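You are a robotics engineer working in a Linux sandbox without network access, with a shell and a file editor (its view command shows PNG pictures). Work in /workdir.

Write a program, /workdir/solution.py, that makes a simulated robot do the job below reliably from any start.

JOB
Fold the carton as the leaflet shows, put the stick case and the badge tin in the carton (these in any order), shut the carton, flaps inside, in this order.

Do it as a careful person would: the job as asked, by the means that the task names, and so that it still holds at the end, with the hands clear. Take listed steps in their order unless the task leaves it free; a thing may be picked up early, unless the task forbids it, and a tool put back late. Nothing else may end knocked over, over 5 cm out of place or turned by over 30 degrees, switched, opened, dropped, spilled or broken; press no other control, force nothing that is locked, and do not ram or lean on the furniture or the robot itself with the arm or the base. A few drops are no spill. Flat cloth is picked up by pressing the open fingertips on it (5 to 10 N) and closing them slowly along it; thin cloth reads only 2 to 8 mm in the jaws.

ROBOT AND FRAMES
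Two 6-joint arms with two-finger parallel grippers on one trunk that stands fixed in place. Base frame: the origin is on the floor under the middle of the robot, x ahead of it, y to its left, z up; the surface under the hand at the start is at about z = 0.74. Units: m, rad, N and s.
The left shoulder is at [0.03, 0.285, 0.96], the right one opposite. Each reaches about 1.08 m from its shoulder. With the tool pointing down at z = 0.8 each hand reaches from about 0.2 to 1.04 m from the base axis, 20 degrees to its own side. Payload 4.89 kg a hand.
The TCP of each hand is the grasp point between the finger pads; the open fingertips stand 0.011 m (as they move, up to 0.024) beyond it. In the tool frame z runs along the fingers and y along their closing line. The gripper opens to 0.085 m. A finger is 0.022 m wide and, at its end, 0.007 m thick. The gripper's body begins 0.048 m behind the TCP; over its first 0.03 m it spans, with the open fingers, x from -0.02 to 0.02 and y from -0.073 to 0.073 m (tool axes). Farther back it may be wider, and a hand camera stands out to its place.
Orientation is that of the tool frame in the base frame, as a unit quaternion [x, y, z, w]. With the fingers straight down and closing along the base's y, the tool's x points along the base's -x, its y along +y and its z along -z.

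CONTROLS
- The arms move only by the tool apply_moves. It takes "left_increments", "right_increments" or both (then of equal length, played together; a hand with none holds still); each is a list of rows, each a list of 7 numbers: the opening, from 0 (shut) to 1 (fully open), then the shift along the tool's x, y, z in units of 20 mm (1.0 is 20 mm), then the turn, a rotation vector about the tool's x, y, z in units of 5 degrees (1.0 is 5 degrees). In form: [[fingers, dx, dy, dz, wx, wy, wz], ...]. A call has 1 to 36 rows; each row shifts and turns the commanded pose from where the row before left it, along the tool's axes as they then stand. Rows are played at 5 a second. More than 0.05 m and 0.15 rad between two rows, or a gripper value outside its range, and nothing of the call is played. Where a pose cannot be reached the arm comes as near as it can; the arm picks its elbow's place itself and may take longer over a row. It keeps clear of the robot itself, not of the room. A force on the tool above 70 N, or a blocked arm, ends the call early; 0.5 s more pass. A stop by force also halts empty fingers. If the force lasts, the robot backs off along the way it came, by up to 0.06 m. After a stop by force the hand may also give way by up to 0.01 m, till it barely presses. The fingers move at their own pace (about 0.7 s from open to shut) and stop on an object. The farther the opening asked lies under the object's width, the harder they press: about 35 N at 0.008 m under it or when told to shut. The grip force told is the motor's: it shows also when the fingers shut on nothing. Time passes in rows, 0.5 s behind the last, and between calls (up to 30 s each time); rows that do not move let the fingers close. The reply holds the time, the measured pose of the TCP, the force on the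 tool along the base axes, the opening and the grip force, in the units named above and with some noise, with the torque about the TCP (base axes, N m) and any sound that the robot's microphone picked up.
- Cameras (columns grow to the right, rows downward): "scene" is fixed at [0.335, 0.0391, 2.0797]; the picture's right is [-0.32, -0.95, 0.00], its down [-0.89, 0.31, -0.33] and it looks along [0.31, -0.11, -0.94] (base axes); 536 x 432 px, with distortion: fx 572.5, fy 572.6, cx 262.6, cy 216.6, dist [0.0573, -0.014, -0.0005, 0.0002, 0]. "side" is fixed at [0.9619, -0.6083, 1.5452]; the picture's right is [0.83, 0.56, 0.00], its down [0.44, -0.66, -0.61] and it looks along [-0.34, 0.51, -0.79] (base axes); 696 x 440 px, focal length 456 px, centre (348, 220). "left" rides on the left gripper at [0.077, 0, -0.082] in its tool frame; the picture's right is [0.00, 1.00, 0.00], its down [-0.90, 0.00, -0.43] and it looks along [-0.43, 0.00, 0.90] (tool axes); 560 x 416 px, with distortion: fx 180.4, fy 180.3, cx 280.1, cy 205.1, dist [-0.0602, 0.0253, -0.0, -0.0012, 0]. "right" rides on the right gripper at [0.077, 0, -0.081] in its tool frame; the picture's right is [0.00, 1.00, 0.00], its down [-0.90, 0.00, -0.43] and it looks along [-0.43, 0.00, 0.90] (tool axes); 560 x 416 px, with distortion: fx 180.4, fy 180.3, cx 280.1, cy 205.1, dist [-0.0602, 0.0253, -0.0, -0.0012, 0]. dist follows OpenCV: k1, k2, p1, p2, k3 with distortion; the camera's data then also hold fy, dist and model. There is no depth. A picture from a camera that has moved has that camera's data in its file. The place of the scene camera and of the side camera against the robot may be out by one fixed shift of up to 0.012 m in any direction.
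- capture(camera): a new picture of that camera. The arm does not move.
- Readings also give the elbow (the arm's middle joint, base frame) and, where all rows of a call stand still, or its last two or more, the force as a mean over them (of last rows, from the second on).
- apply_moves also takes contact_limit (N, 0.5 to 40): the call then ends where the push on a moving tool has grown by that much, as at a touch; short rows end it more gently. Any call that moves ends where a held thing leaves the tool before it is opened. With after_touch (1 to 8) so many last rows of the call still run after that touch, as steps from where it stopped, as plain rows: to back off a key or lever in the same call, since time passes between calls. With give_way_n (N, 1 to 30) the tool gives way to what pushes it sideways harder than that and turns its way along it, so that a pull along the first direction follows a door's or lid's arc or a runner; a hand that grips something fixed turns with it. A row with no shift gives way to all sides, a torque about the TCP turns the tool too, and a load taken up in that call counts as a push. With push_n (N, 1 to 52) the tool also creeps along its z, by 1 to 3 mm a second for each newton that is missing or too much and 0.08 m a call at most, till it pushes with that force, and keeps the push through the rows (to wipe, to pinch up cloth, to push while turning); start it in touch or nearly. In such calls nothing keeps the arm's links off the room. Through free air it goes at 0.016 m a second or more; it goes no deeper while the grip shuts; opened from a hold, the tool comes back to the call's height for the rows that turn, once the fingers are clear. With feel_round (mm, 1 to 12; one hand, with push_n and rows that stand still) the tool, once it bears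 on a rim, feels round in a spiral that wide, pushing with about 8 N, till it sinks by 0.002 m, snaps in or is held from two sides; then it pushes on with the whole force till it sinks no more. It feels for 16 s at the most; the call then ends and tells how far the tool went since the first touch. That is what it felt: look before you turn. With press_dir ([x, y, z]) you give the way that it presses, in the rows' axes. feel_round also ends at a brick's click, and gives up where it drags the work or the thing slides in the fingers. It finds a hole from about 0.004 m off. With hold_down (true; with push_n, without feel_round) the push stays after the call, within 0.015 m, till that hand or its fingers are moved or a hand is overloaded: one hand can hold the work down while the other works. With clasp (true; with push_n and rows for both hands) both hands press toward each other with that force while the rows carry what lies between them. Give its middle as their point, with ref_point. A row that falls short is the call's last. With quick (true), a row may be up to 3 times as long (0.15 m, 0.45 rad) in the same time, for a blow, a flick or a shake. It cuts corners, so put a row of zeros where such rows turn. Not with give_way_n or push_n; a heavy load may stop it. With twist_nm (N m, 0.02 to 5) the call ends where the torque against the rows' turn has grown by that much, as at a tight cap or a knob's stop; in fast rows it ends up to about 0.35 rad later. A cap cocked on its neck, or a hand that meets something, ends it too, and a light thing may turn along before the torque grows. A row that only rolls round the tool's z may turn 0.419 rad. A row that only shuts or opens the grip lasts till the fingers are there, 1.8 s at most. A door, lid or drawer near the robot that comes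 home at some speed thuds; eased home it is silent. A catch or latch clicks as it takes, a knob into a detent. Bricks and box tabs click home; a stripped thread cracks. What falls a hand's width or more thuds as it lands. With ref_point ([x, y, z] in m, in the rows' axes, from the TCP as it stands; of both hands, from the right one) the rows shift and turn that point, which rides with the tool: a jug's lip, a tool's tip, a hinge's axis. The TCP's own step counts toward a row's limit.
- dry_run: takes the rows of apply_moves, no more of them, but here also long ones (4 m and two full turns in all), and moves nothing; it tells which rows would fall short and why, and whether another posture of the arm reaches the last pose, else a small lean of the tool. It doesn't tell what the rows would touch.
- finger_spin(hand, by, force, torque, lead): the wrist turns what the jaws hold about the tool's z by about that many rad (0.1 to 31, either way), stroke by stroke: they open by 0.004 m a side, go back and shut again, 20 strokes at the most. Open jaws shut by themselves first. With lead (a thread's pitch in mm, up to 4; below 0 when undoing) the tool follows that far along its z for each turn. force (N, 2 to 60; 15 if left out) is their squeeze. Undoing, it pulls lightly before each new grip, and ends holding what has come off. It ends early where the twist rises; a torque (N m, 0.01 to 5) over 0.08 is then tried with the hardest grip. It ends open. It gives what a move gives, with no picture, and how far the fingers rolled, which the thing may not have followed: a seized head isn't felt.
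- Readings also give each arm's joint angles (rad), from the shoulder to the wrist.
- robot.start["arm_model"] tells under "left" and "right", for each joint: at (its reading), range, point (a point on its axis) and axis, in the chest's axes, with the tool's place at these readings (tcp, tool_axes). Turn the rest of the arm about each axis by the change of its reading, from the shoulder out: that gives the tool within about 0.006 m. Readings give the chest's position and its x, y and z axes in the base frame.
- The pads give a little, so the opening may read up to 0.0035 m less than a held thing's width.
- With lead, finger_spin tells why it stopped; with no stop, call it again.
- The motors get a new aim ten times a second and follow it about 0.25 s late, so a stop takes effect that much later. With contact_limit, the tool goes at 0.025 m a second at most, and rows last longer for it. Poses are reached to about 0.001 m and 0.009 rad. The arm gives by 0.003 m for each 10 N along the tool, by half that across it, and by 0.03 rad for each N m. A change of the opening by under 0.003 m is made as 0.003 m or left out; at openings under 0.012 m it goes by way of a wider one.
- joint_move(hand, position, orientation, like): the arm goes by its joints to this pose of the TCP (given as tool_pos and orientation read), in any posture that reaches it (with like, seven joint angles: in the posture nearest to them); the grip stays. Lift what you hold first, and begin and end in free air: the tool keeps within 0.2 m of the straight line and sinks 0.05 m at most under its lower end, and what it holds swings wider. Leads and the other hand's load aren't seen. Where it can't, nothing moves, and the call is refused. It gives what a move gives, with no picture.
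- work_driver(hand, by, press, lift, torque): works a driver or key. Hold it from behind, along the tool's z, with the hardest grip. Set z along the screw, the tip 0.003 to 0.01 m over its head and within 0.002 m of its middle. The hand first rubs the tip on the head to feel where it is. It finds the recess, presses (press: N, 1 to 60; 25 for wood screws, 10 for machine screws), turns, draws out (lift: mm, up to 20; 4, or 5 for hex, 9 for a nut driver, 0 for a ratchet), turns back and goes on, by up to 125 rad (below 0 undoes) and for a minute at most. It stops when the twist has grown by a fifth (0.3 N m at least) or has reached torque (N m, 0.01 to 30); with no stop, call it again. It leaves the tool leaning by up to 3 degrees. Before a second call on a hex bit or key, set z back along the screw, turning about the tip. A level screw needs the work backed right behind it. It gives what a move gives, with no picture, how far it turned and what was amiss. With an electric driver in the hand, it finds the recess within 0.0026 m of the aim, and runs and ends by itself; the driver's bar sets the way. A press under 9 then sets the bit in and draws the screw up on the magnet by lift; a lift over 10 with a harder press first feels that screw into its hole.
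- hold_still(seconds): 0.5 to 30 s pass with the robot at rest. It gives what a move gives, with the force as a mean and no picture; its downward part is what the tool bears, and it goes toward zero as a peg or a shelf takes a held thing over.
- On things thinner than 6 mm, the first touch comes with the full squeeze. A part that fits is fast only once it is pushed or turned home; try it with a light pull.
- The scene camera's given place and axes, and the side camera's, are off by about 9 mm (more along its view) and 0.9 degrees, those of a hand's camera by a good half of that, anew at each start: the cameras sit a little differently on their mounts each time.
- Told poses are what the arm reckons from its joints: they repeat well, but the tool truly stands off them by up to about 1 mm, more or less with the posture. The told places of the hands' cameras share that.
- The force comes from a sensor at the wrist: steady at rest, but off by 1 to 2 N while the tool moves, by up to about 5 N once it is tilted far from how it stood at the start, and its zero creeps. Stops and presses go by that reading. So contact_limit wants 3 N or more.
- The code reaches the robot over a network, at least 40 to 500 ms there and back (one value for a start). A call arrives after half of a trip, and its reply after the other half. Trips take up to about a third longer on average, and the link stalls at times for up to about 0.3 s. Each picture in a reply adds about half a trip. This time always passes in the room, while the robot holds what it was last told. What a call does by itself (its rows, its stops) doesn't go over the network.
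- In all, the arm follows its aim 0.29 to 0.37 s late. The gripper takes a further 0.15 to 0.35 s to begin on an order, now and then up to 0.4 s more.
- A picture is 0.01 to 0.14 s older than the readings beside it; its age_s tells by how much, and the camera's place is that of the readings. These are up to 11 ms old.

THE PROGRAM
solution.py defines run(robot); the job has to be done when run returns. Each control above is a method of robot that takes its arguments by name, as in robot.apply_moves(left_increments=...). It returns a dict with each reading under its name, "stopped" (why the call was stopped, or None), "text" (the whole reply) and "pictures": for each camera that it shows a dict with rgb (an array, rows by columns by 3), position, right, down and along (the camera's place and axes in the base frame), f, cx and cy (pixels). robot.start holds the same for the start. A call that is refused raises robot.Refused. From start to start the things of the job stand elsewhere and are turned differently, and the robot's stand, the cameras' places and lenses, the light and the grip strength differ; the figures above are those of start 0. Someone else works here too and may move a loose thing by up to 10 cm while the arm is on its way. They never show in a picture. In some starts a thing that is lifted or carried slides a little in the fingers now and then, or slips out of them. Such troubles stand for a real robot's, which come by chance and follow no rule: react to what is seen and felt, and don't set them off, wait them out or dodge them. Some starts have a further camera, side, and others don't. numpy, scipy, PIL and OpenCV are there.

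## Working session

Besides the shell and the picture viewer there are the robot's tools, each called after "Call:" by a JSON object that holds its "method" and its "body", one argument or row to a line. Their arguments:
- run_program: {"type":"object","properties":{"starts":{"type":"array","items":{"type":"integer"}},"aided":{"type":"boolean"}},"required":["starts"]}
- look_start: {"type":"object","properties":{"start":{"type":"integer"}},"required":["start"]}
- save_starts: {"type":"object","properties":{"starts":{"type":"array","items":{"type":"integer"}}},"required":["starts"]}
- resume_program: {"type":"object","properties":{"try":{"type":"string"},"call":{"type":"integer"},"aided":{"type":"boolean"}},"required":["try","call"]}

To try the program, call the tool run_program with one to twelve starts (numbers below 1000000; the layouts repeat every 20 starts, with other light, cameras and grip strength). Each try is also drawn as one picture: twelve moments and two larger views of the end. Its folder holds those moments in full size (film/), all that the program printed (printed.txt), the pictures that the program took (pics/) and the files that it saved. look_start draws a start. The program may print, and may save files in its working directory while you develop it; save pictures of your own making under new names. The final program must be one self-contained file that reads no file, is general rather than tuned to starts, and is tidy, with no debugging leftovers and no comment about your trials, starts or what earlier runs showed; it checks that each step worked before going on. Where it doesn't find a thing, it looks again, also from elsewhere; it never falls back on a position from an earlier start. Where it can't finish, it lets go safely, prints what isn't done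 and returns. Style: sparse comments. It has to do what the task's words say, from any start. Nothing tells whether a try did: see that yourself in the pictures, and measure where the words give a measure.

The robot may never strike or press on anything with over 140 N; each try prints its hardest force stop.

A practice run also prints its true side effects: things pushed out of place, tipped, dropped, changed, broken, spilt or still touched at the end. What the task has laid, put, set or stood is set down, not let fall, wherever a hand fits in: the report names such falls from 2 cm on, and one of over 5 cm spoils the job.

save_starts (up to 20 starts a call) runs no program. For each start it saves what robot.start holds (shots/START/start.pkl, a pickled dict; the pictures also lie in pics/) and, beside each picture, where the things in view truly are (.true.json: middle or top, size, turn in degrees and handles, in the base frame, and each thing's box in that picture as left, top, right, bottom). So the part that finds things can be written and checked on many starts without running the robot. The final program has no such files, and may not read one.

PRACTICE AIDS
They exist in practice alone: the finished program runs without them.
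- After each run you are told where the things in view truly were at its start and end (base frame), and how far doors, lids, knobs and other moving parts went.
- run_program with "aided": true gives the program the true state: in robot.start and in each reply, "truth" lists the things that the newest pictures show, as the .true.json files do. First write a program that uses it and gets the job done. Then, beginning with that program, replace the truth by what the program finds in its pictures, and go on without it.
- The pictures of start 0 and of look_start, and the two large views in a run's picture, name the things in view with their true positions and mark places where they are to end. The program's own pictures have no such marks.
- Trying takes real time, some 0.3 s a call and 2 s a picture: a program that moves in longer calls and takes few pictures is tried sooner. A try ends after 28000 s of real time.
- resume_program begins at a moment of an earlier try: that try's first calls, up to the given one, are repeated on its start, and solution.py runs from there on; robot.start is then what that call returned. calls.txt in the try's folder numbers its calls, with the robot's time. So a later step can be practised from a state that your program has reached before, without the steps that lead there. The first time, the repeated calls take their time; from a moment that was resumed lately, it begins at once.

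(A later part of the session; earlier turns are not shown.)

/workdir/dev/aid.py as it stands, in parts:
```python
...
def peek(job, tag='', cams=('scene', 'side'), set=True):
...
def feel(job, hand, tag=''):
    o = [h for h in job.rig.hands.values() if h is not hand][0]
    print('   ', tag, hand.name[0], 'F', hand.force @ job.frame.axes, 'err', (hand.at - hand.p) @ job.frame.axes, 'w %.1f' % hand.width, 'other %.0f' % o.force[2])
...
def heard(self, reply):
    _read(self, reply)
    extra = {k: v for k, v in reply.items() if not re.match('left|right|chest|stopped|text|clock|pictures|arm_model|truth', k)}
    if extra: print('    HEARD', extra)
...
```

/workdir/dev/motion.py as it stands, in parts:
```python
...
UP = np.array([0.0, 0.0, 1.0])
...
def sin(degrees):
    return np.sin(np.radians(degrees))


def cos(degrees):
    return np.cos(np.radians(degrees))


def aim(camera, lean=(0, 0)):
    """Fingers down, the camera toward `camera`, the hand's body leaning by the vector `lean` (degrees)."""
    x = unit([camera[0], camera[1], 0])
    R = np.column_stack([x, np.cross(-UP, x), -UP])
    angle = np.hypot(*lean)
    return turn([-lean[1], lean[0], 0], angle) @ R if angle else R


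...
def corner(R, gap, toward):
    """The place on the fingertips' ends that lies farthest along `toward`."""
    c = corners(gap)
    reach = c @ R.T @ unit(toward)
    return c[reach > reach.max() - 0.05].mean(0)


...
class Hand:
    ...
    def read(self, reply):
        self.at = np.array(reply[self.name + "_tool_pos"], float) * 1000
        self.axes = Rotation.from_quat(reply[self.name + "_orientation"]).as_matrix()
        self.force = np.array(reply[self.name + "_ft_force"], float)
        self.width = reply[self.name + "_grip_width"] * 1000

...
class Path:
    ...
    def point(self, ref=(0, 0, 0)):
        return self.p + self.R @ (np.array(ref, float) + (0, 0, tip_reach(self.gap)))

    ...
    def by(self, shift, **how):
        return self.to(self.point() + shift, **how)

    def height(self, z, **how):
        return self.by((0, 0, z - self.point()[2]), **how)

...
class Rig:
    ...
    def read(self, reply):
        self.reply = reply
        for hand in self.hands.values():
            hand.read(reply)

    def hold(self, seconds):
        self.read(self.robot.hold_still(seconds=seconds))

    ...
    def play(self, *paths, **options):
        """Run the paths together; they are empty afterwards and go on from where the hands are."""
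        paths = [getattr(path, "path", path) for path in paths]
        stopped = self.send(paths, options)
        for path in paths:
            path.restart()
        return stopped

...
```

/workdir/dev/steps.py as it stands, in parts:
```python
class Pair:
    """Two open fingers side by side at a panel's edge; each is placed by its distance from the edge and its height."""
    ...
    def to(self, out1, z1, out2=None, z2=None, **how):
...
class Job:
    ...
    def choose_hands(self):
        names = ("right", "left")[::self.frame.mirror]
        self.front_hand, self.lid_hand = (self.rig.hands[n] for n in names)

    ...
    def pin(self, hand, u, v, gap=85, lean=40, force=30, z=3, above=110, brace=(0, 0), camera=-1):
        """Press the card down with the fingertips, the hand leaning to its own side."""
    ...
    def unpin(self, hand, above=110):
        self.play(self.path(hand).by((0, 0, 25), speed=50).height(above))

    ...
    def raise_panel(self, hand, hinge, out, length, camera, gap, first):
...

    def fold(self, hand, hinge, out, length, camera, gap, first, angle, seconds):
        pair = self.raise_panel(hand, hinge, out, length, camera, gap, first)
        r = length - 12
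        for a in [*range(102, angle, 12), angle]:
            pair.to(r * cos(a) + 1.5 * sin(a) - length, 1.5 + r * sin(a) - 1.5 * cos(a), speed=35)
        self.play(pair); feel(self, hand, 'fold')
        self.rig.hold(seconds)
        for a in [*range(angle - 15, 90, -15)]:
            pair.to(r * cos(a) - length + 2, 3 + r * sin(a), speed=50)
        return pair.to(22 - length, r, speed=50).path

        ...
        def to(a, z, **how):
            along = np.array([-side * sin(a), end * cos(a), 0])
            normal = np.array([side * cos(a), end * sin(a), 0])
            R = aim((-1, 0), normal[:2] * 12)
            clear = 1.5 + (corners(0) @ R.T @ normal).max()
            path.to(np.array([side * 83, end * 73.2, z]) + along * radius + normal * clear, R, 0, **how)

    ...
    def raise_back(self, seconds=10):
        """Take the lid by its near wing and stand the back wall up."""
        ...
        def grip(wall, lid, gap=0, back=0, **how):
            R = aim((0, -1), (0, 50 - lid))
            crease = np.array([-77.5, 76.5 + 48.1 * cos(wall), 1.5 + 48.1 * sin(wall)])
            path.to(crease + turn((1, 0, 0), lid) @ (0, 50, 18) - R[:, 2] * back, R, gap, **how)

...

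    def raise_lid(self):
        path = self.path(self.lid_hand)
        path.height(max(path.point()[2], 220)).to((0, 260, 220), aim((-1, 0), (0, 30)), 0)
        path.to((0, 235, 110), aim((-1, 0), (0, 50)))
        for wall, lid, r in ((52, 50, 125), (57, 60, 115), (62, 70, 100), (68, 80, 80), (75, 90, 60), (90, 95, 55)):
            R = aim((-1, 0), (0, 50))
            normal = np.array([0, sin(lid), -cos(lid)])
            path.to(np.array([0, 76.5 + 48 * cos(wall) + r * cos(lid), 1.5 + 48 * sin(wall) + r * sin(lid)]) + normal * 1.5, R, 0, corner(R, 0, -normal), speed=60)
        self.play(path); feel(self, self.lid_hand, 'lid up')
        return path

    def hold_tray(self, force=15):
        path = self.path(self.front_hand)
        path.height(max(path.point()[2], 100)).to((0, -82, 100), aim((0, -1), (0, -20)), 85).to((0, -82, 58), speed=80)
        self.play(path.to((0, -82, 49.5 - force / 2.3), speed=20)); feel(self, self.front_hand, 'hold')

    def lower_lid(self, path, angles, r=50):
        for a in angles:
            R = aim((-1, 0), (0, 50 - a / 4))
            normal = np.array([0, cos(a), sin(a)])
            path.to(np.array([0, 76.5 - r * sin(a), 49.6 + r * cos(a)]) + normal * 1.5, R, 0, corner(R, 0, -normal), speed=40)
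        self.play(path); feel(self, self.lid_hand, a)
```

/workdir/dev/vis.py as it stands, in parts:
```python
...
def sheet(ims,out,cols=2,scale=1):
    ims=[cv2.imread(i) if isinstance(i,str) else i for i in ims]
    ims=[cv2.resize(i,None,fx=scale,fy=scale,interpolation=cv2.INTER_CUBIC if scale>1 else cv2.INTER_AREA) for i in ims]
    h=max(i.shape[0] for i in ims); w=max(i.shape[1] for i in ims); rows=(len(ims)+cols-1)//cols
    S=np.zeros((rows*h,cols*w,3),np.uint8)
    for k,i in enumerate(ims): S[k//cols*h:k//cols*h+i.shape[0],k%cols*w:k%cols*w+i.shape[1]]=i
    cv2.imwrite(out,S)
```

View /workdir/pics/t.png

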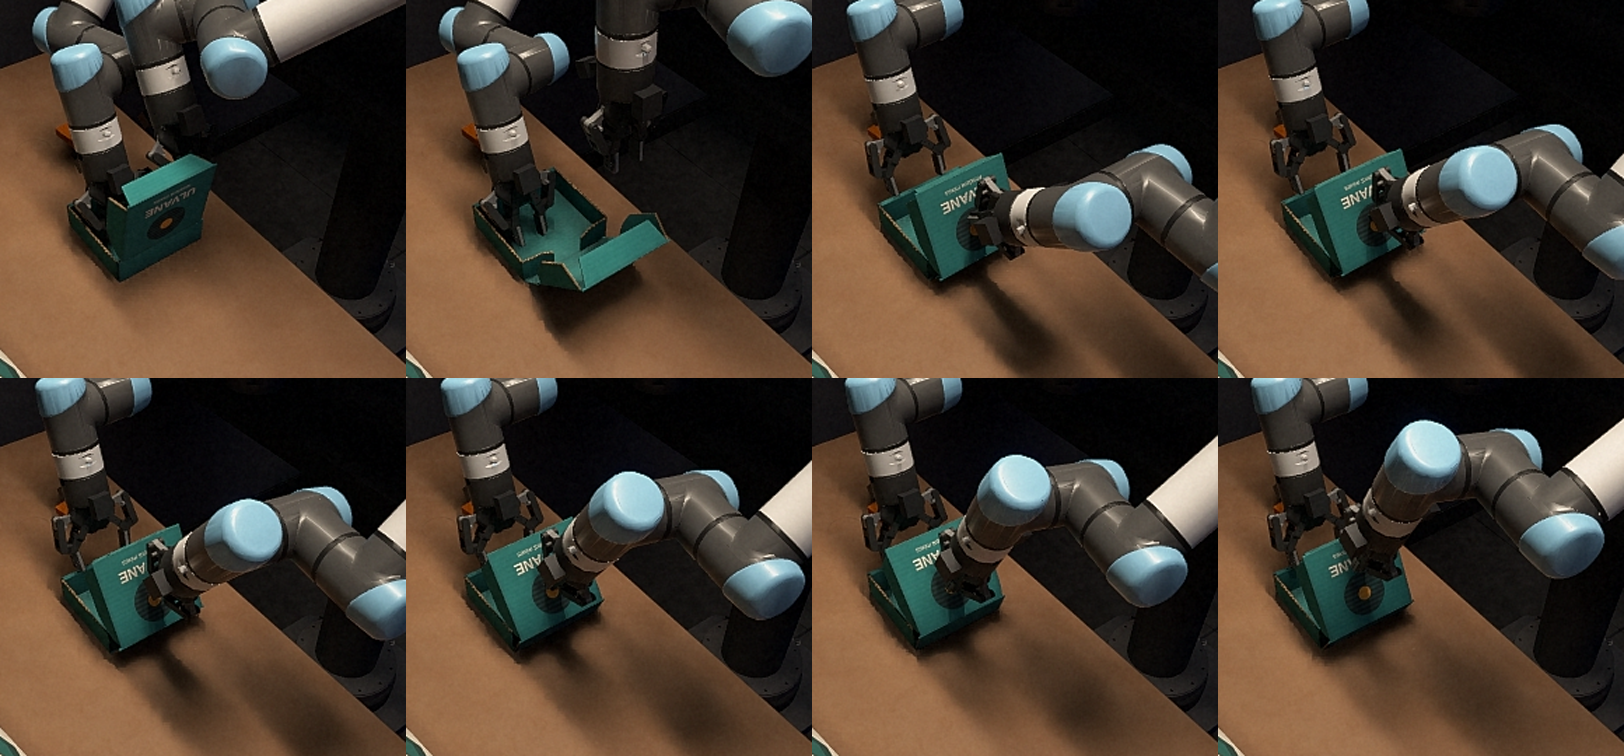

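```bash
cd /workdir; grep -n "" runs/033_start3/calls.txt | sed -n '140,172p' | cut -c1-110
python3 - <<'E'
import re
s=open('dev/steps.py').read()
i=s.index('    def raise_lid'); j=s.index('    def hold_tray'); k=s.index('    def lower_lid')
s=s[:i]+s[j:k]+'''    def push_back(self):
        path = self.path(self.lid_hand)
        path.height(max(path.point()[2], 200)).to((0, 290, 200), aim((-1, 0), (0, 30)), 0)
        R = aim((-1, 0), (0, 62))
        path.to((0, 270, 70), R).to((0, 200, 45), speed=80).to((0, 115, 28), speed=60)
        self.play(path); feel(self, self.lid_hand, 'under'); peek(self, 'under', set=False)
        for v, z in ((100, 30), (90, 34), (80, 38), (72, 38)):
            self.play(path.to((0, v, z), speed=25)); feel(self, self.lid_hand, v); peek(self, '', set=False)

    def lower_lid(self, lean, gap=85, v=72, z=38):
        path = self.path(self.lid_hand)
        side = np.sign(aim((-1, 0))[1, 1])
        start, first = path.gap, np.degrees(np.arccos(-path.R[2, 2]))
        n = int(max(abs(gap - start) / 6, abs(lean - first) / 3)) + 1
        for k in np.arange(1, n + 1) / n:
            g = start + (gap - start) * k
            path.to((0, v, z), aim((-1, 0), (0, first + (lean - first) * k)), g, (0, side * g / 2, 0))
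        self.play(path); feel(self, self.lid_hand, lean)
'''
open('dev/steps.py','w').write(s)
E
cat > dev/x7.py <<'E'
def run(robot):
    j=Job(robot); peek(j,'start'); j.choose_hands(); F,L=j.front_hand,j.lid_hand
    F.p=F.p-(0,0,5.5)
    j.push_back()
    for a in (62,45,35,25,20,15,10,6):
        j.lower_lid(a); peek(j,'',set=False)
        if np.linalg.norm(L.force)>35: break
    j.rig.hold(10); j.play(j.path(L).by((0,10,10),speed=10).height(130)); peek(j,'released'); j.unpin(F); j.rig.hold(20); peek(j,'end')
E
sed -i "s/'left|right|chest|stopped|text/'left|right|chest|stop|text/" dev/aid.py
./mk x7.py; python3 dev/fake.py 3 2>&1 | grep -v "no carton"
```

```text
140:140 316.7 s capture
141:141 318.9 s apply_moves
142:142 322.2 s apply_moves
143:143 322.3 s capture
144:144 322.4 s capture
145:145 326.4 s apply_moves
146:146 327.9 s apply_moves
147:147 328.8 s apply_moves
148:148 328.8 s capture
149:149 328.9 s capture
150:150 336.5 s apply_moves
151:151 342.9 s apply_moves
152:152 342.9 s capture
153:153 343.0 s capture
154:154 353.6 s hold_still
155:155 358.8 s apply_moves
156:156 358.8 s capture
157:157 358.9 s capture
158:158 360.5 s apply_moves
159:159 361.8 s apply_moves
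160:160 364.9 s apply_moves
161:161 365.0 s capture
162:162 365.1 s capture
163:163 373.1 s apply_moves
164:164 374.0 s apply_moves
165:165 374.0 s capture
166:166 374.1 s capture
167:167 375.9 s apply_moves
168:168 375.9 s capture
169:169 376.0 s capture
170:170 377.3 s apply_moves
171:171 377.3 s capture
172:172 377.4 s capture
[start] t=0  | at [708.2  62.7] 8.0 tilt 0
SHORT right [0.  0.  5.5] [0. 0. 0.]
calls 15 t 60.4
```

Call:
{"method": "resume_program", "body": {
  "try": "033_start3",
  "call": 160,
  "aided": true
}}

```text
start 3: the program ran to its end; ended at 426 s after 39 calls; force stops 0; side effects: promo lid is still touched; picture: runs/034_start3/film.png
truly, at the start (base frame, m): carton middle [0.708, 0.063, 0.741], turned 8.0 degrees; stick case middle [0.636, -0.277, 0.748], turned -82.0 degrees; carton inside top [0.708, 0.064, 0.743], turned 8.0 degrees; badge tin middle [0.768, 0.457, 0.748], turned -68.0 degrees; carton lid flap middle [0.668, 0.347, 0.741], turned to 0.0 degrees (shut 90.0, open 0.0); carton lid middle [0.681, 0.257, 0.741], turned to 0.0 degrees (shut 90.0, open 0.0); carton left lid wing middle [0.586, 0.247, 0.741], turned to 0.0 degrees (shut 90.0, open 0.0); carton right lid wing middle [0.775, 0.273, 0.741], turned to 0.0 degrees (shut 90.0, open 0.0); carton inner wall middle [0.729, -0.091, 0.741], turned to 0.0 degrees (shut 90.0, open 0.0); carton left front ear middle [0.618, -0.053, 0.741], turned to -0.0 degrees (shut 90.0, open 0.0); carton wall top middle [0.726, -0.064, 0.741], turned to -0.0 degrees (shut 90.0, open 0.0); carton front wall middle [0.722, -0.037, 0.741], turned to -0.0 degrees (shut 90.0, open 0.0); carton back wall middle [0.694, 0.162, 0.741], turned to -0.0 degrees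 (shut 90.0, open 0.0); carton left back ear middle [0.59, 0.147, 0.741], turned to 0.0 degrees (shut 90.0, open 0.0); carton right back ear middle [0.799, 0.176, 0.741], turned to 0.0 degrees (shut 90.0, open 0.0); carton right front ear middle [0.827, -0.024, 0.741], turned to -0.0 degrees (shut 90.0, open 0.0)
truly, at the end (base frame, m): carton middle [0.683, -0.115, 0.741], turned 0.0 degrees; stick case middle [0.636, -0.277, 0.748], turned -82.0 degrees; carton inside top [0.683, -0.113, 0.743], turned 0.0 degrees; badge tin middle [0.768, 0.457, 0.748], turned -68.0 degrees; carton lid middle [0.682, -0.014, 0.856], turned to 24.3 degrees (shut 90.0, open 0.0); carton lid flap middle [0.682, -0.03, 0.924], turned to 102.9 degrees (shut 90.0, open 0.0); carton right lid wing middle [0.761, -0.032, 0.86], turned to 86.0 degrees (shut 90.0, open 0.0); carton left lid wing middle [0.601, -0.032, 0.86], turned to 75.3 degrees (shut 90.0, open 0.0); carton back wall middle [0.682, -0.028, 0.763], turned to 63.3 degrees (shut 90.0, open 0.0); carton wall top middle [0.683, -0.189, 0.79], turned to 87.5 degrees (shut 90.0, open 0.0); carton left back ear middle [0.627, -0.041, 0.766], turned to 87.5 degrees (shut 90.0, open 0.0); carton right back ear middle [0.737, -0.04, 0.766], turned to 87.5 degrees (shut 90.0, open 0.0); carton left side middle [0.601, -0.116, 0.766], turned to 89.1 degrees (shut 90.0, open 0.0); carton right side middle [0.765, -0.114, 0.766], turned to 89.1 degrees (shut 90.0, open 0.0); carton inner wall middle [0.683, -0.185, 0.766], turned to 91.6 degrees (shut 90.0, open 0.0); carton front wall middle [0.683, -0.192, 0.766], turned to 89.4 degrees (shut 90.0, open 0.0)
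truly, parts that move: carton lid flap turns from 90 (shut) to 0 (open) degrees: 0 at the start, 0 to 103.1 on the way, 102.9 at the end; carton lid turns from 90 (shut) to 0 (open) degrees: 0 at the start, -8.5 to 41.5 on the way, 24.3 at the end; carton left lid wing turns from 90 (shut) to 0 (open) degrees: 0 at the start, 0 to 90.7 on the way, 75.3 at the end; carton right lid wing turns from 90 (shut) to 0 (open) degrees: 0 at the start, 0 to 86.1 on the way, 86 at the end; carton inner wall turns from 90 (shut) to 0 (open) degrees: 0 at the start, 0 to 91.7 on the way, 91.6 at the end; carton left front ear turns from 90 (shut) to 0 (open) degrees: -0 at the start, -0 to -0 on the way, -0 at the end; carton wall top turns from 90 (shut) to 0 (open) degrees: -0 at the start, -0 to 90.4 on the way, 87.5 at the end; carton front wall turns from 90 (shut) to 0 (open) degrees: -0 at the start, -0 to 90.6 on the way, 89.4 at the end
[start] t=365 sl=89 sr=89 ebl=85 ebr=85 fw=89 top=87 in=92 bw=41 flap=103 wl=78 wr=86 | at [680.4  -8. ] 0.2 tilt 0
    under l F [ 0.5 -0.1  2. ] err [ 0.2 -0.7 -0.1] w 0.0 other 14
[under] t=372 ebl=87 ebr=87 bw=54 lid=2 | at [680.6  -8. ] 0.2 tilt 0
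    100 l F [0.3 2.  3.4] err [ 0.3 -0.5  0.5] w 0.0 other 14
[] t=374 bw=62 lid=0 | at [680.6  -8. ] 0.2 tilt 0
    90 l F [0.3 1.9 2.5] err [0.  0.2 0.1] w 0.0 other 14
[] t=376 ebl=88 ebr=88 bw=74 | at [680.6  -8. ] 0.2 tilt 0
    80 l F [1.  2.5 1.5] err [0.7 0.1 0.2] w 0.0 other 14
[] t=377 bw=88 | at [680.6  -8. ] 0.2 tilt 1
    72 l F [ 0.3 11.2  2.9] err [1.2 3.4 1.2] w 0.0 other 13
[] t=378 ebl=90 ebr=90 bw=90 | at [681.2  -9.8] -0.0 tilt 1
    62 l F [-0.3 12.5  4.7] err [1.  4.3 1.1] w 86.6 other 12
[] t=382 lid=27 | at [681.5  -6.6] 0.1 tilt 14
    45 l F [ 0.5 17.8 13.5] err [1.6 5.3 4.1] w 82.7 other 18
[] t=386 ebl=101 ebr=101 lid=42 | at [682.2  -8.6] 0.2 tilt 9
    35 l F [ 0.1 20.6 15.9] err [1.9 6.5 5.9] w 80.0 other 18
[] t=387 ebl=112 ebr=112 wl=77 | at [682.6 -11.4] 0.3 tilt 5
    25 l F [-2.3 31.6 24.4] err [ 3.   9.  10.7] w 79.6 other 18
[] t=389 ebl=117 ebr=117 | at [683.7 -17.4] -0.3 tilt 4
[released] t=403 ebl=90 ebr=90 lid=33 wl=75 | at [683.3 -22.6] 0.3 tilt 0
[end] t=426 ebl=88 ebr=88 bw=63 lid=24 | at [ 682.7 -114.9] 0.5 tilt 0
```

```bash
cd /workdir; cat > dev/show.py <<'E'
import sys; sys.path.insert(0,'/workdir/dev'); from vis import *
run,cam=sys.argv[1:3]
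f=sorted(glob.glob(f'/workdir/runs/{run}*/pics/*{cam}.png')); print(len(f))
ks=eval(sys.argv[3]) if len(sys.argv)>3 else range(len(f))
x0,y0,x1,y1=eval(sys.argv[4]) if len(sys.argv)>4 else (0,0,9999,9999)
ims=[cv2.imread(f[k])[y0:y1,x0:x1] for k in ks]
cols=int(sys.argv[5]) if len(sys.argv)>5 else 4
sheet(ims,'/workdir/pics/t.png',cols=cols,scale=min(3,1500/cols/ims[0].shape[1]))
E
python3 dev/show.py 034 side "(1,5,6,7,8,9,10,11)" "(230,90,450,290)"
```

```text
12
```

View /workdir/pics/t.png

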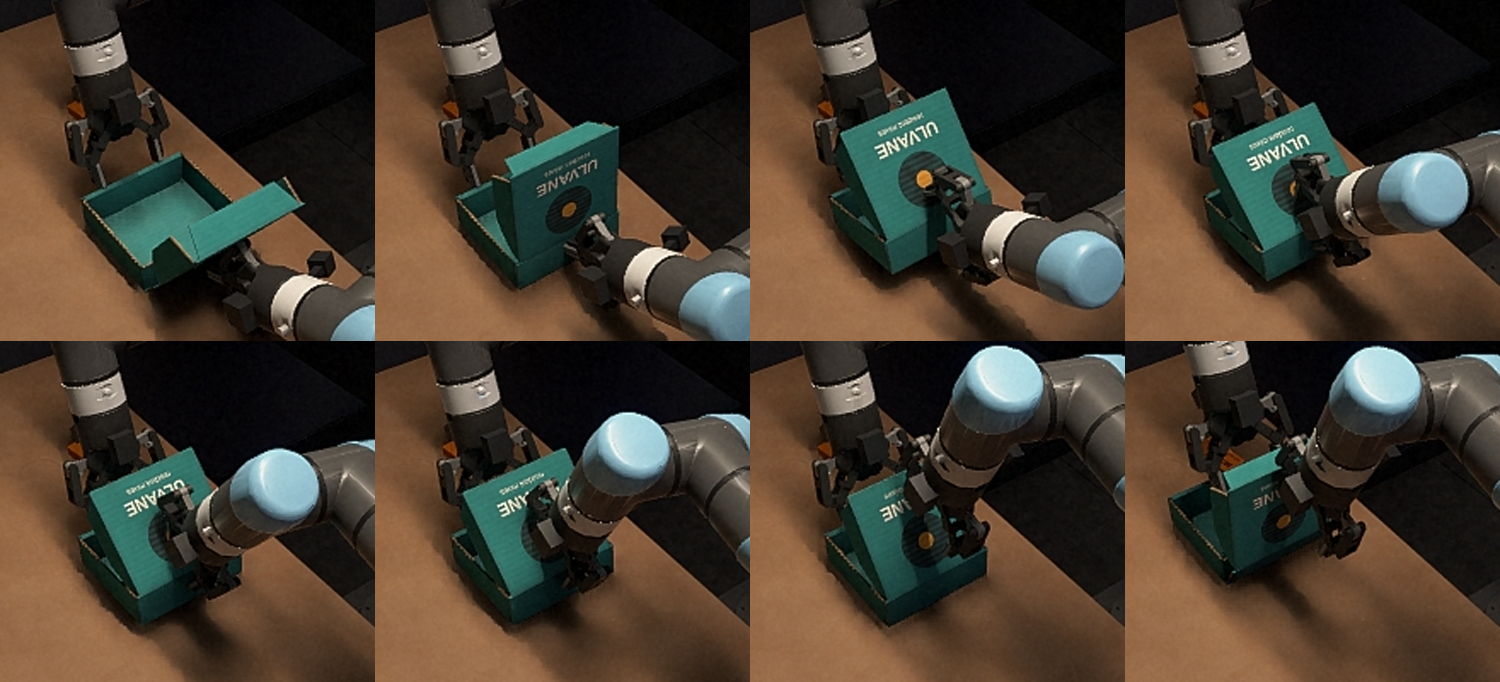

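```bash
cd /workdir; python3 dev/show.py 034 side "(6,7,8,9)" "(265,130,395,270)" 4; cp pics/t.png pics/a.png; python3 dev/show.py 034 scene "(5,6,7,9)" "(180,120,380,320)" 4; python3 -c "
import sys; sys.path.insert(0,'dev'); from vis import *
sheet(['pics/a.png','pics/t.png'],'pics/t.png',cols=1)"; ls runs/034*/film
```

```text
12
12
00_314s.png
01_337s.png
02_365s.png
03_373s.png
04_376s.png
05_377s.png
06_382s.png
07_386s.png
08_389s.png
09_403s.png
10_426s.png
11_426s.png
```

View /workdir/pics/t.png

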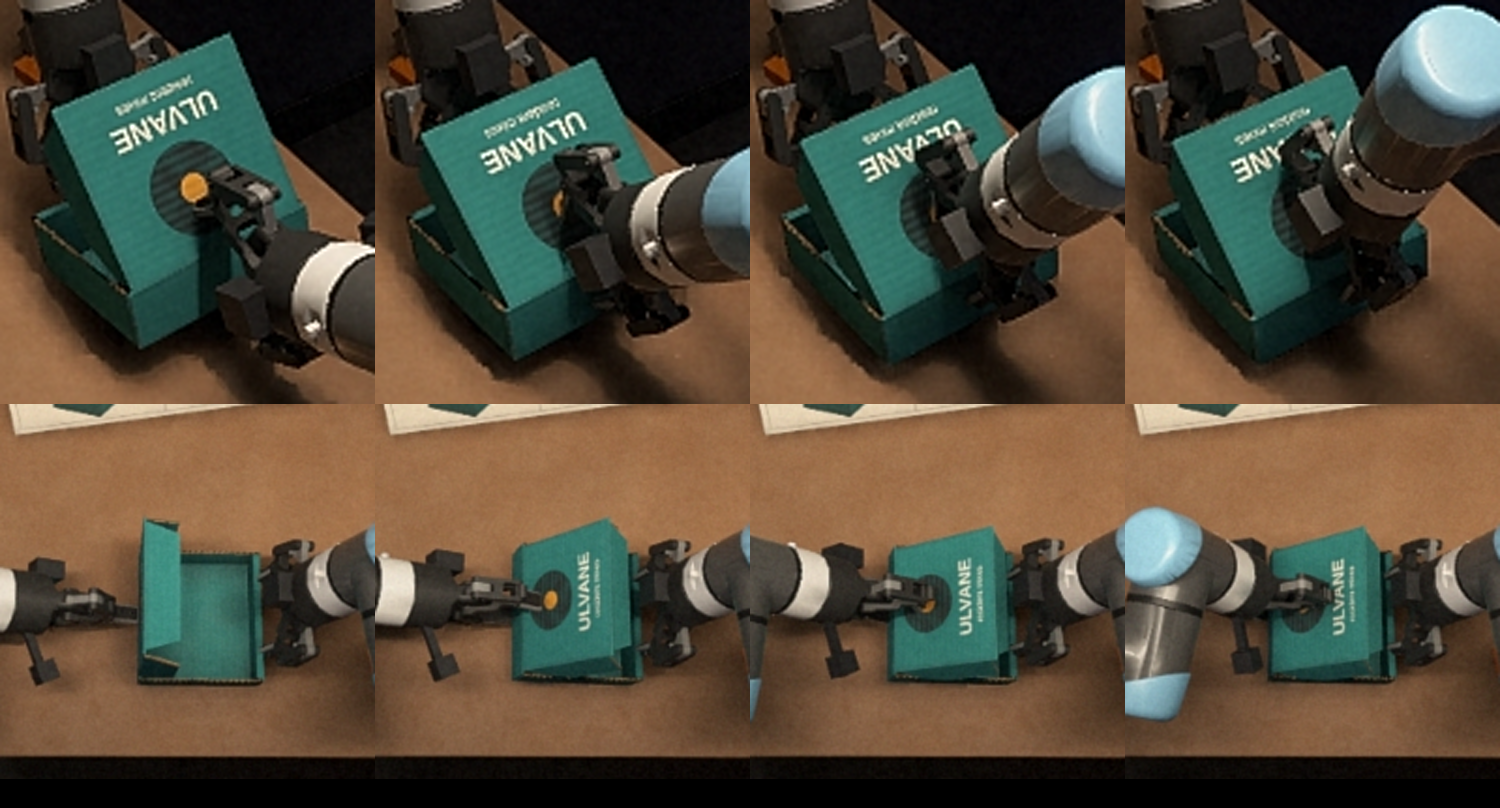

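```bash
cd /workdir; python3 - <<'E'
s=open('dev/steps.py').read()
s=s.replace('''    def fold(self, hand, hinge, out, length, camera, gap, first, angle, seconds):
        pair = self.raise_panel(hand, hinge, out, length, camera, gap, first)
        r = length - 12
''','''    def fold(self, hand, hinge, out, length, camera, gap, first, angle, seconds, flat=True):
        r = length - 12
        if flat:
            pair = self.raise_panel(hand, hinge, out, length, camera, gap, first)
        else:
            pair = Pair(self.path(hand), np.add(hinge, np.multiply(out, length)), out, camera, gap, first)
            pair.path.height(max(pair.path.point()[2], 90))
            pair.to(-10, 90).to(-10, r - 5).to(-length, r, speed=40)
''')
i=s.index('    def push_back')
s=s[:i]+'''    def push_back(self):
        path = self.path(self.lid_hand)
        path.height(max(path.point()[2], 200)).to((0, 290, 200), aim((-1, 0), (0, 30)), 0)
        R = aim((-1, 0), (0, 62))
        path.to((0, 270, 70), R).to((0, 200, 45), speed=80).to((0, 115, 28), speed=60)
        self.play(path.to((0, 100, 30), speed=25).to((0, 80, 38), speed=25)); feel(self, self.lid_hand, 'wall')

    def swipe(self, v, z, lean):
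        R = aim((-1, 0), (0, lean))
        self.play(self.path(self.lid_hand).to((0, v, z), R, speed=20)); feel(self, self.lid_hand, v)
'''
open('dev/steps.py','w').write(s)
E
cat > dev/x7.py <<'E'
def run(robot):
    j=Job(robot); peek(j,'start'); j.choose_hands(); F,L=j.front_hand,j.lid_hand
    for s in (-1,1):
        j.pin(F,-s*25,142,gap=36,lean=25,force=35,camera=1)
        p=j.fold(L,(s*77,212),(s,0),36.7,(-1,0),36,(0,1),170,6,flat=False); peek(j,'held',set=False); j.play(p.height(90)); j.unpin(F); peek(j,'wing')
    j.pin(F,25,0,gap=36,lean=22,force=35,camera=1)
    j.raise_back(); peek(j,'rest'); j.unpin(F); j.hold_tray(); peek(j,'held')
    j.push_back(); peek(j,'wall',set=False)
    for v,z,l in ((88,45,62),(84,66,62),(72,66,55),(60,65,45),(48,62,35),(35,58,25),(20,54,20),(5,51,15),(-5,48,15),(-10,44,15)):
        j.swipe(v,z,l); peek(j,'',set=False)
        if np.linalg.norm(L.force)>30: break
    j.rig.hold(10); j.play(j.path(L).by((0,0,10),speed=10).by((0,80,50)).height(200)); peek(j,'released'); j.unpin(F); j.rig.hold(20); peek(j,'end')
E
./mk x7.py; python3 dev/fake.py 3 2>&1 | grep -v "no carton"
```

```text
[start] t=0  | at [708.2  62.7] 8.0 tilt 0
    CLEAR 5 at row 3/23
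    CLEAR 7 at row 1/2
    CLEAR 4 at row 4/13
calls 34 t 148.0
```

Call:
{"method": "resume_program", "body": {
  "try": "031_start3",
  "call": 142,
  "aided": true
}}

```text
start 3: the program ran to its end; ended at 473 s after 81 calls; force stops 0; side effects: none; picture: runs/035_start3/film.png
truly, at the start (base frame, m): carton middle [0.708, 0.063, 0.741], turned 8.0 degrees; stick case middle [0.636, -0.277, 0.748], turned -82.0 degrees; carton inside top [0.708, 0.064, 0.743], turned 8.0 degrees; badge tin middle [0.768, 0.457, 0.748], turned -68.0 degrees; carton lid flap middle [0.668, 0.347, 0.741], turned to 0.0 degrees (shut 90.0, open 0.0); carton lid middle [0.681, 0.257, 0.741], turned to 0.0 degrees (shut 90.0, open 0.0); carton left lid wing middle [0.586, 0.247, 0.741], turned to 0.0 degrees (shut 90.0, open 0.0); carton right lid wing middle [0.775, 0.273, 0.741], turned to 0.0 degrees (shut 90.0, open 0.0); carton inner wall middle [0.729, -0.091, 0.741], turned to 0.0 degrees (shut 90.0, open 0.0); carton left front ear middle [0.618, -0.053, 0.741], turned to -0.0 degrees (shut 90.0, open 0.0); carton wall top middle [0.726, -0.064, 0.741], turned to -0.0 degrees (shut 90.0, open 0.0); carton front wall middle [0.722, -0.037, 0.741], turned to -0.0 degrees (shut 90.0, open 0.0); carton back wall middle [0.694, 0.162, 0.741], turned to -0.0 degrees (shut 90.0, open 0.0); carton left back ear middle [0.59, 0.147, 0.741], turned to 0.0 degrees (shut 90.0, open 0.0); carton right back ear middle [0.799, 0.176, 0.741], turned to 0.0 degrees (shut 90.0, open 0.0); carton right front ear middle [0.827, -0.024, 0.741], turned to -0.0 degrees (shut 90.0, open 0.0)
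truly, at the end (base frame, m): carton middle [0.679, -0.01, 0.741], turned 0.0 degrees; stick case middle [0.636, -0.277, 0.748], turned -82.0 degrees; carton inside top [0.679, -0.008, 0.743], turned 0.0 degrees; badge tin middle [0.768, 0.457, 0.748], turned -68.0 degrees; carton lid flap middle [0.679, 0.033, 0.904], turned to 102.9 degrees (shut 90.0, open 0.0); carton wall top middle [0.68, -0.084, 0.79], turned to 87.4 degrees (shut 90.0, open 0.0); carton front wall middle [0.68, -0.087, 0.766], turned to 89.4 degrees (shut 90.0, open 0.0); carton inner wall middle [0.68, -0.08, 0.766], turned to 91.8 degrees (shut 90.0, open 0.0); carton lid middle [0.679, 0.073, 0.847], turned to 57.0 degrees (shut 90.0, open 0.0); carton right lid wing middle [0.753, 0.055, 0.844], turned to 96.8 degrees (shut 90.0, open 0.0); carton left lid wing middle [0.602, 0.054, 0.844], turned to 90.1 degrees (shut 90.0, open 0.0); carton right side middle [0.761, -0.01, 0.766], turned to 89.5 degrees (shut 90.0, open 0.0); carton left side middle [0.597, -0.011, 0.766], turned to 89.5 degrees (shut 90.0, open 0.0); carton right back ear middle [0.733, 0.065, 0.766], turned to 86.8 degrees (shut 90.0, open 0.0); carton left back ear middle [0.624, 0.064, 0.766], turned to 86.8 degrees (shut 90.0, open 0.0); carton back wall middle [0.678, 0.081, 0.761], turned to 52.1 degrees (shut 90.0, open 0.0)
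truly, parts that move: carton lid flap turns from 90 (shut) to 0 (open) degrees: 0 at the start, 0 to 103.4 on the way, 102.9 at the end; carton lid turns from 90 (shut) to 0 (open) degrees: 0 at the start, -8.8 to 92.6 on the way, 57 at the end; carton left lid wing turns from 90 (shut) to 0 (open) degrees: 0 at the start, 0 to 165.1 on the way, 90.1 at the end; carton right lid wing turns from 90 (shut) to 0 (open) degrees: 0 at the start, 0 to 162.8 on the way, 96.8 at the end; carton inner wall turns from 90 (shut) to 0 (open) degrees: 0 at the start, 0 to 91.8 on the way, 91.8 at the end; carton left front ear turns from 90 (shut) to 0 (open) degrees: -0 at the start, -0 to -0 on the way, -0 at the end; carton wall top turns from 90 (shut) to 0 (open) degrees: -0 at the start, -0 to 90.4 on the way, 87.4 at the end; carton front wall turns from 90 (shut) to 0 (open) degrees: -0 at the start, -0 to 90.6 on the way, 89.4 at the end
[start] t=322 sl=89 sr=89 ebl=81 ebr=80 top=90 in=89 flap=103 wl=78 wr=86 | at [680.6  -7.5] 0.2 tilt 0
    fold l F [-2.8 -0.2  3.7] err [ 0.1 -0.6  1.6] w 36.3 other 28
[held] t=340 wl=165 | at [680.7  -7.5] 0.2 tilt 0
[wing] t=345 wl=98 | at [679.6  -8.4] 0.2 tilt 0
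    CLEAR 6 at row 3/23
    fold l F [ 1.2 -0.1  4.2] err [0.3 0.9 2.6] w 36.3 other 28
[held] t=362 wr=163 | at [679.6  -8.4] 0.2 tilt 0
[wing] t=368 wr=97 | at [678.6  -9.3] 0.4 tilt 0
    wing l F [-0.7 -0.2  3.3] err [ 0.4 -0.3  0. ] w 2.7 other 29
    lifted l F [-0.8  4.7 -1.2] err [ 1.   1.  -0.6] w 2.7 other 29
[lifted] t=388 ebl=89 ebr=89 top=87 in=92 bw=87 lid=-9 wl=91 | at [678.6  -9.4] 0.3 tilt 0
[rest] t=404 ebl=85 ebr=85 fw=89 bw=41 lid=0 | at [679.4  -9.4] 0.3 tilt 0
    hold r F [-2.1 -0.3 11.6] err [ 1.6 -1.   4.9] w 85.4 other -1
[held] t=410  | at [678.4  -9.6] 0.3 tilt 0
    wall l F [1.2 2.  1.6] err [ 1.2 -0.1 -0.2] w 0.0 other 11
[wall] t=420 ebl=90 ebr=90 bw=88 | at [678.6  -9.6] 0.3 tilt 1
    88 l F [-0.3  0.7  0.8] err [ 0.7 -0.4 -1.2] w 0.0 other 11
[] t=421 bw=77 | at [678.6  -9.4] 0.3 tilt 2
    84 l F [0.7 0.8 0.9] err [ 0.9 -0.  -0.4] w 0.0 other 11
[] t=423 bw=83 | at [678.6  -9.4] 0.3 tilt 3
    72 l F [-0.7  6.1  2.8] err [1.6 1.6 1.2] w 0.0 other 11
[] t=425 bw=91 lid=9 | at [679.2  -9.4] 0.2 tilt 3
    60 l F [-0.7  6.1  3.1] err [1.9 1.9 1. ] w 0.0 other 10
[] t=427 ebl=96 ebr=96 lid=43 | at [679.3 -10.6] 0.3 tilt 1
    48 l F [-0.5  4.   3.9] err [2.  0.6 1.4] w 0.0 other 11
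[] t=428 lid=64 | at [679.4 -10.6] 0.3 tilt 0
    35 l F [1.8 1.1 3. ] err [ 1.3 -0.5  1.3] w 0.0 other 10
[] t=430 ebl=90 ebr=90 lid=78 | at [679.4 -10.6] 0.3 tilt 0
    20 l F [ 0.5 -0.3  2.4] err [ 1.  -0.2  0.3] w 0.0 other 11
[] t=432 lid=87 | at [679.4 -10.6] 0.3 tilt 0
    5 l F [0.7 1.4 2.6] err [ 1.4 -0.5  0.7] w 0.0 other 11
[] t=433 lid=89 | at [679.4 -10.6] 0.3 tilt 0
    CLEAR 10 at row 2/3
    -5 l F [0.4 0.4 2.4] err [ 1.8 -0.6  0.7] w 0.0 other 11
[] t=435 lid=92 | at [679.4 -10.6] 0.3 tilt 0
    CLEAR 7 at row 1/2
    -10 l F [-0.3  2.6  6.4] err [1.7 0.2 2.4] w 0.0 other 11
[] t=436  | at [679.4 -10.6] 0.3 tilt 0
    CLEAR 4 at row 4/13
[released] t=450 ebl=87 ebr=87 bw=52 lid=57 | at [679.4 -10.6] 0.3 tilt 0
[end] t=473  | at [679.4 -10.4] 0.3 tilt 0
```

```bash
cd /workdir
grep -n "" runs/035_start3/calls.txt | sed -n '205,224p' | cut -c1-110 | tr '\n' ';'
cat > dev/x8.py <<'E'
def run(robot):
    j=Job(robot); peek(j,'start'); j.choose_hands(); F,L=j.front_hand,j.lid_hand
    F.p=F.p-(0,0,5); L.p=L.p-(0,0,2.5)
    j.play(j.path(L).by((0,0,-5),speed=10)); feel(j,L,'press')
    j.play(j.path(F).by((0,-30,20),speed=30)); peek(j,'free',set=False)
    j.play(j.path(L).to(R=aim((-1,0),(0,40)))); feel(j,L,'lean');peek(j,'',set=False)
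    R=aim((0,-1),(0,-30))
    j.play(j.path(F).to((0,-56,75),R,85,corner(R,85,-UP)).to((0,-56,50),ref=corner(R,85,-UP),speed=20))
    for z in (45,40,35):
        j.play(j.path(F).to((0,-56,z),ref=corner(R,85,-UP),speed=10)); feel(j,F,z); peek(j,'',set=False)
    j.rig.hold(30); j.play(j.path(L).by((0,0,15),speed=10).by((0,80,50)).height(200)); peek(j,'released'); j.rig.hold(10); j.unpin(F,200); peek(j,'end')
E
./mk x8.py
```

```text
205:205 431.7 s capture;206:206 431.8 s capture;207:207 433.3 s apply_moves;208:208 433.4 s capture;209:209 433.4 s capture;210:210 434.8 s apply_moves;211:211 434.9 s capture;212:212 434.9 s capture;213:213 436.1 s apply_moves;214:214 436.1 s capture;215:215 436.2 s capture;216:216 446.8 s hold_still;217:217 450.1 s apply_moves;218:218 450.2 s capture;219:219 450.3 s capture;220:220 452.0 s apply_moves;221:221 472.6 s hold_still;222:222 472.6 s capture;223:223 472.7 s capture;
```

Call:
{"method": "resume_program", "body": {
  "try": "035_start3",
  "call": 213,
  "aided": true
}}

```text
start 3: the program ran to its end; ended at 497 s after 27 calls; force stops 0; side effects: none; picture: runs/036_start3/film.png
truly, at the start (base frame, m): carton middle [0.708, 0.063, 0.741], turned 8.0 degrees; stick case middle [0.636, -0.277, 0.748], turned -82.0 degrees; carton inside top [0.708, 0.064, 0.743], turned 8.0 degrees; badge tin middle [0.768, 0.457, 0.748], turned -68.0 degrees; carton lid flap middle [0.668, 0.347, 0.741], turned to 0.0 degrees (shut 90.0, open 0.0); carton lid middle [0.681, 0.257, 0.741], turned to 0.0 degrees (shut 90.0, open 0.0); carton left lid wing middle [0.586, 0.247, 0.741], turned to 0.0 degrees (shut 90.0, open 0.0); carton right lid wing middle [0.775, 0.273, 0.741], turned to 0.0 degrees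 (shut 90.0, open 0.0); carton inner wall middle [0.729, -0.091, 0.741], turned to 0.0 degrees (shut 90.0, open 0.0); carton left front ear middle [0.618, -0.053, 0.741], turned to -0.0 degrees (shut 90.0, open 0.0); carton wall top middle [0.726, -0.064, 0.741], turned to -0.0 degrees (shut 90.0, open 0.0); carton front wall middle [0.722, -0.037, 0.741], turned to -0.0 degrees (shut 90.0, open 0.0); carton back wall middle [0.694, 0.162, 0.741], turned to -0.0 degrees (shut 90.0, open 0.0); carton left back ear middle [0.59, 0.147, 0.741], turned to 0.0 degrees (shut 90.0, open 0.0); carton right back ear middle [0.799, 0.176, 0.741], turned to 0.0 degrees (shut 90.0, open 0.0); carton right front ear middle [0.827, -0.024, 0.741], turned to -0.0 degrees (shut 90.0, open 0.0)
truly, at the end (base frame, m): carton middle [0.681, -0.014, 0.741], turned 0.0 degrees; stick case middle [0.636, -0.277, 0.748], turned -82.0 degrees; carton inside top [0.681, -0.012, 0.743], turned 0.0 degrees; badge tin middle [0.768, 0.457, 0.748], turned -68.0 degrees; carton lid flap middle [0.681, 0.037, 0.907], turned to 102.9 degrees (shut 90.0, open 0.0); carton lid middle [0.681, 0.074, 0.847], turned to 55.5 degrees (shut 90.0, open 0.0); carton right lid wing middle [0.756, 0.055, 0.845], turned to 96.8 degrees (shut 90.0, open 0.0); carton left lid wing middle [0.604, 0.056, 0.845], turned to 90.1 degrees (shut 90.0, open 0.0); carton wall top middle [0.681, -0.087, 0.79], turned to 87.3 degrees (shut 90.0, open 0.0); carton inner wall middle [0.681, -0.084, 0.766], turned to 91.8 degrees (shut 90.0, open 0.0); carton front wall middle [0.681, -0.091, 0.766], turned to 89.4 degrees (shut 90.0, open 0.0); carton back wall middle [0.681, 0.078, 0.76], turned to 50.4 degrees (shut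 90.0, open 0.0); carton left back ear middle [0.627, 0.061, 0.766], turned to 86.7 degrees (shut 90.0, open 0.0); carton right back ear middle [0.736, 0.061, 0.766], turned to 86.6 degrees (shut 90.0, open 0.0); carton left side middle [0.599, -0.014, 0.766], turned to 89.6 degrees (shut 90.0, open 0.0); carton right side middle [0.763, -0.014, 0.766], turned to 89.6 degrees (shut 90.0, open 0.0)
truly, parts that move: carton lid flap turns from 90 (shut) to 0 (open) degrees: 0 at the start, 0 to 104.6 on the way, 102.9 at the end; carton lid turns from 90 (shut) to 0 (open) degrees: 0 at the start, -8.8 to 92.7 on the way, 55.5 at the end; carton left lid wing turns from 90 (shut) to 0 (open) degrees: 0 at the start, 0 to 165.1 on the way, 90.1 at the end; carton right lid wing turns from 90 (shut) to 0 (open) degrees: 0 at the start, 0 to 162.8 on the way, 96.8 at the end; carton inner wall turns from 90 (shut) to 0 (open) degrees: 0 at the start, 0 to 91.8 on the way, 91.8 at the end; carton left front ear turns from 90 (shut) to 0 (open) degrees: -0 at the start, -0 to -0 on the way, -0 at the end; carton wall top turns from 90 (shut) to 0 (open) degrees: -0 at the start, -0 to 90.4 on the way, 87.3 at the end; carton front wall turns from 90 (shut) to 0 (open) degrees: -0 at the start, -0 to 90.5 on the way, 89.4 at the end
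[start] t=436 sl=90 sr=90 ebl=90 ebr=90 fw=90 top=87 in=92 bw=90 lid=93 flap=103 wl=90 wr=97 | at [679.4 -10.6] 0.3 tilt 0
    CLEAR 9 at row 0/3
    press l F [-2.8  4.6 14.5] err [-0.  -0.2  7. ] w 0.0 other 10
[free] t=440  | at [679.4 -10.6] 0.3 tilt 0
    lean l F [-0.4 -1.7 21.6] err [ 0.7 -0.5  9.1] w 0.0 other 0
[] t=441  | at [679.6 -11.6] 0.3 tilt 0
    45 r F [-0.4  0.2  1.5] err [-1.5  0.9  1.1] w 84.6 other 22
[] t=446  | at [679.6 -11.6] 0.3 tilt 0
    40 r F [-0.9 -0.1  7.5] err [-0.9  1.2  3.4] w 85.0 other 21
[] t=447  | at [679.6 -11.6] 0.3 tilt 0
    35 r F [-4.1  0.  19.1] err [-0.8  1.2  8. ] w 85.4 other 20
[] t=449 flap=104 | at [679.8 -11.6] 0.2 tilt 0
[released] t=483  | at [680.3 -11.6] 0.3 tilt 0
[end] t=496 ebl=87 ebr=87 bw=50 lid=56 flap=103 | at [680.8 -13.8] 0.0 tilt 0
```

```bash
cd /workdir
grep -n "" runs/030_start3/calls.txt | sed -n '84,106p' | cut -d: -f2 | tr '\n' ';'
python3 - <<'E'
s=open('dev/steps.py').read()
i=s.index('    def swipe')
s=s[:i]+'''    def span(self, lid, wall=76.5, gap=85, z=38, **how):
        """One finger on the back wall, the other on the lid, which stands `lid` degrees open."""
        path = self.path(self.lid_hand)
        side = np.sign(aim((-1, 0))[1, 1])
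        lean = lid + np.degrees(np.arcsin((1.5 - 1.5 * sin(lid) + (49.6 - z) * cos(lid)) / gap))
        start, first = path.gap, np.degrees(np.arccos(-path.R[2, 2]))
        begin = path.point((0, side * start / 2, 0))
        n = int(max(abs(gap - start) / 4, abs(lean - first) / 2)) + 1
        for k in np.arange(1, n + 1) / n:
            g = start + (gap - start) * k
            path.to(begin + ((0, wall, z) - begin) * k, aim((-1, 0), (0, first + (lean - first) * k)), g, (0, side * g / 2, 0))
        self.play(path); feel(self, self.lid_hand, lid)

    def nudge(self, v, z, gap=50, speed=25):
        R = aim((0, -1), (0, -20))
        self.play(self.path(self.front_hand).to((0, v, z), R, gap, corner(R, gap, (0, 1, 0)), speed=speed)); feel(self, self.front_hand, v)
'''
open('dev/steps.py','w').write(s)
E
cat > dev/x7.py <<'E'
def run(robot):
    j=Job(robot); peek(j,'start'); j.choose_hands(); F,L=j.front_hand,j.lid_hand
    j.pin(F,0,142,gap=36,lean=25,force=45,camera=1)
    p=j.fold(L,(0,267.6),(0,1),38.8,(0,1),50,(1,0),103,2); peek(j,'held',set=False); j.play(p.height(90)); peek(j,'flap')
    for s in (-1,1):
        j.pin(F,-s*25,142,gap=36,lean=25,force=45,camera=1); peek(j,'')
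        p=j.fold(L,(s*77,212),(s,0),36.7,(-1,0),36,(0,1),165,6); peek(j,'held',set=False); j.play(p.height(90)); j.unpin(F); peek(j,'wing')
    j.pin(F,25,0,gap=36,lean=22,force=35,camera=1)
    j.raise_back(); peek(j,'rest'); j.unpin(F); j.hold_tray(); peek(j,'held')
    j.push_back(); peek(j,'wall',set=False)
    for a in (58,45,35,28):
        j.span(a); peek(j,'',set=False)
    j.play(j.path(F).by((0,0,10),speed=20).by((0,-35,0),speed=40)); peek(j,'free',set=False)
    j.nudge(-110,85); j.span(19); peek(j,'',set=False)
    for v,z in ((-88,80),(-76,72),(-68,64),(-64,59)):
        j.nudge(v,z); peek(j,'',set=False)
    for a in (14,10):
        j.span(a); peek(j,'',set=False)
    j.nudge(-110,70)
    for a in (5,0,-4):
        j.span(a); peek(j,'',set=False)
    j.rig.hold(10); j.play(j.path(L).by((0,5,0),speed=10).by((0,0,10),speed=10).height(200)); peek(j,'released'); j.rig.hold(20); peek(j,'end')
E
./mk x7.py; python3 dev/fake.py 3 2>&1 | grep -v "no carton"
```

```text
84 176.7 s capture;85 184.5 s apply_moves;86 191.0 s hold_still;87 194.2 s apply_moves;88 201.0 s apply_moves;89 207.5 s hold_still;90 209.9 s apply_moves;91 209.9 s capture;92 210.0 s capture;93 213.0 s apply_moves;94 214.7 s apply_moves;95 214.8 s capture;96 214.8 s capture;97 219.2 s apply_moves;98 220.9 s apply_moves;99 221.8 s apply_moves;100 226.6 s apply_moves;101 228.3 s apply_moves;102 229.2 s apply_moves;103 231.1 s apply_moves;104 235.7 s apply_moves;105 246.2 s hold_still;106 246.3 s capture;[start] t=0  | at [708.2  62.7] 8.0 tilt 0
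    CLEAR 7 at row 3/16
calls 57 t 202.80000000000004
```

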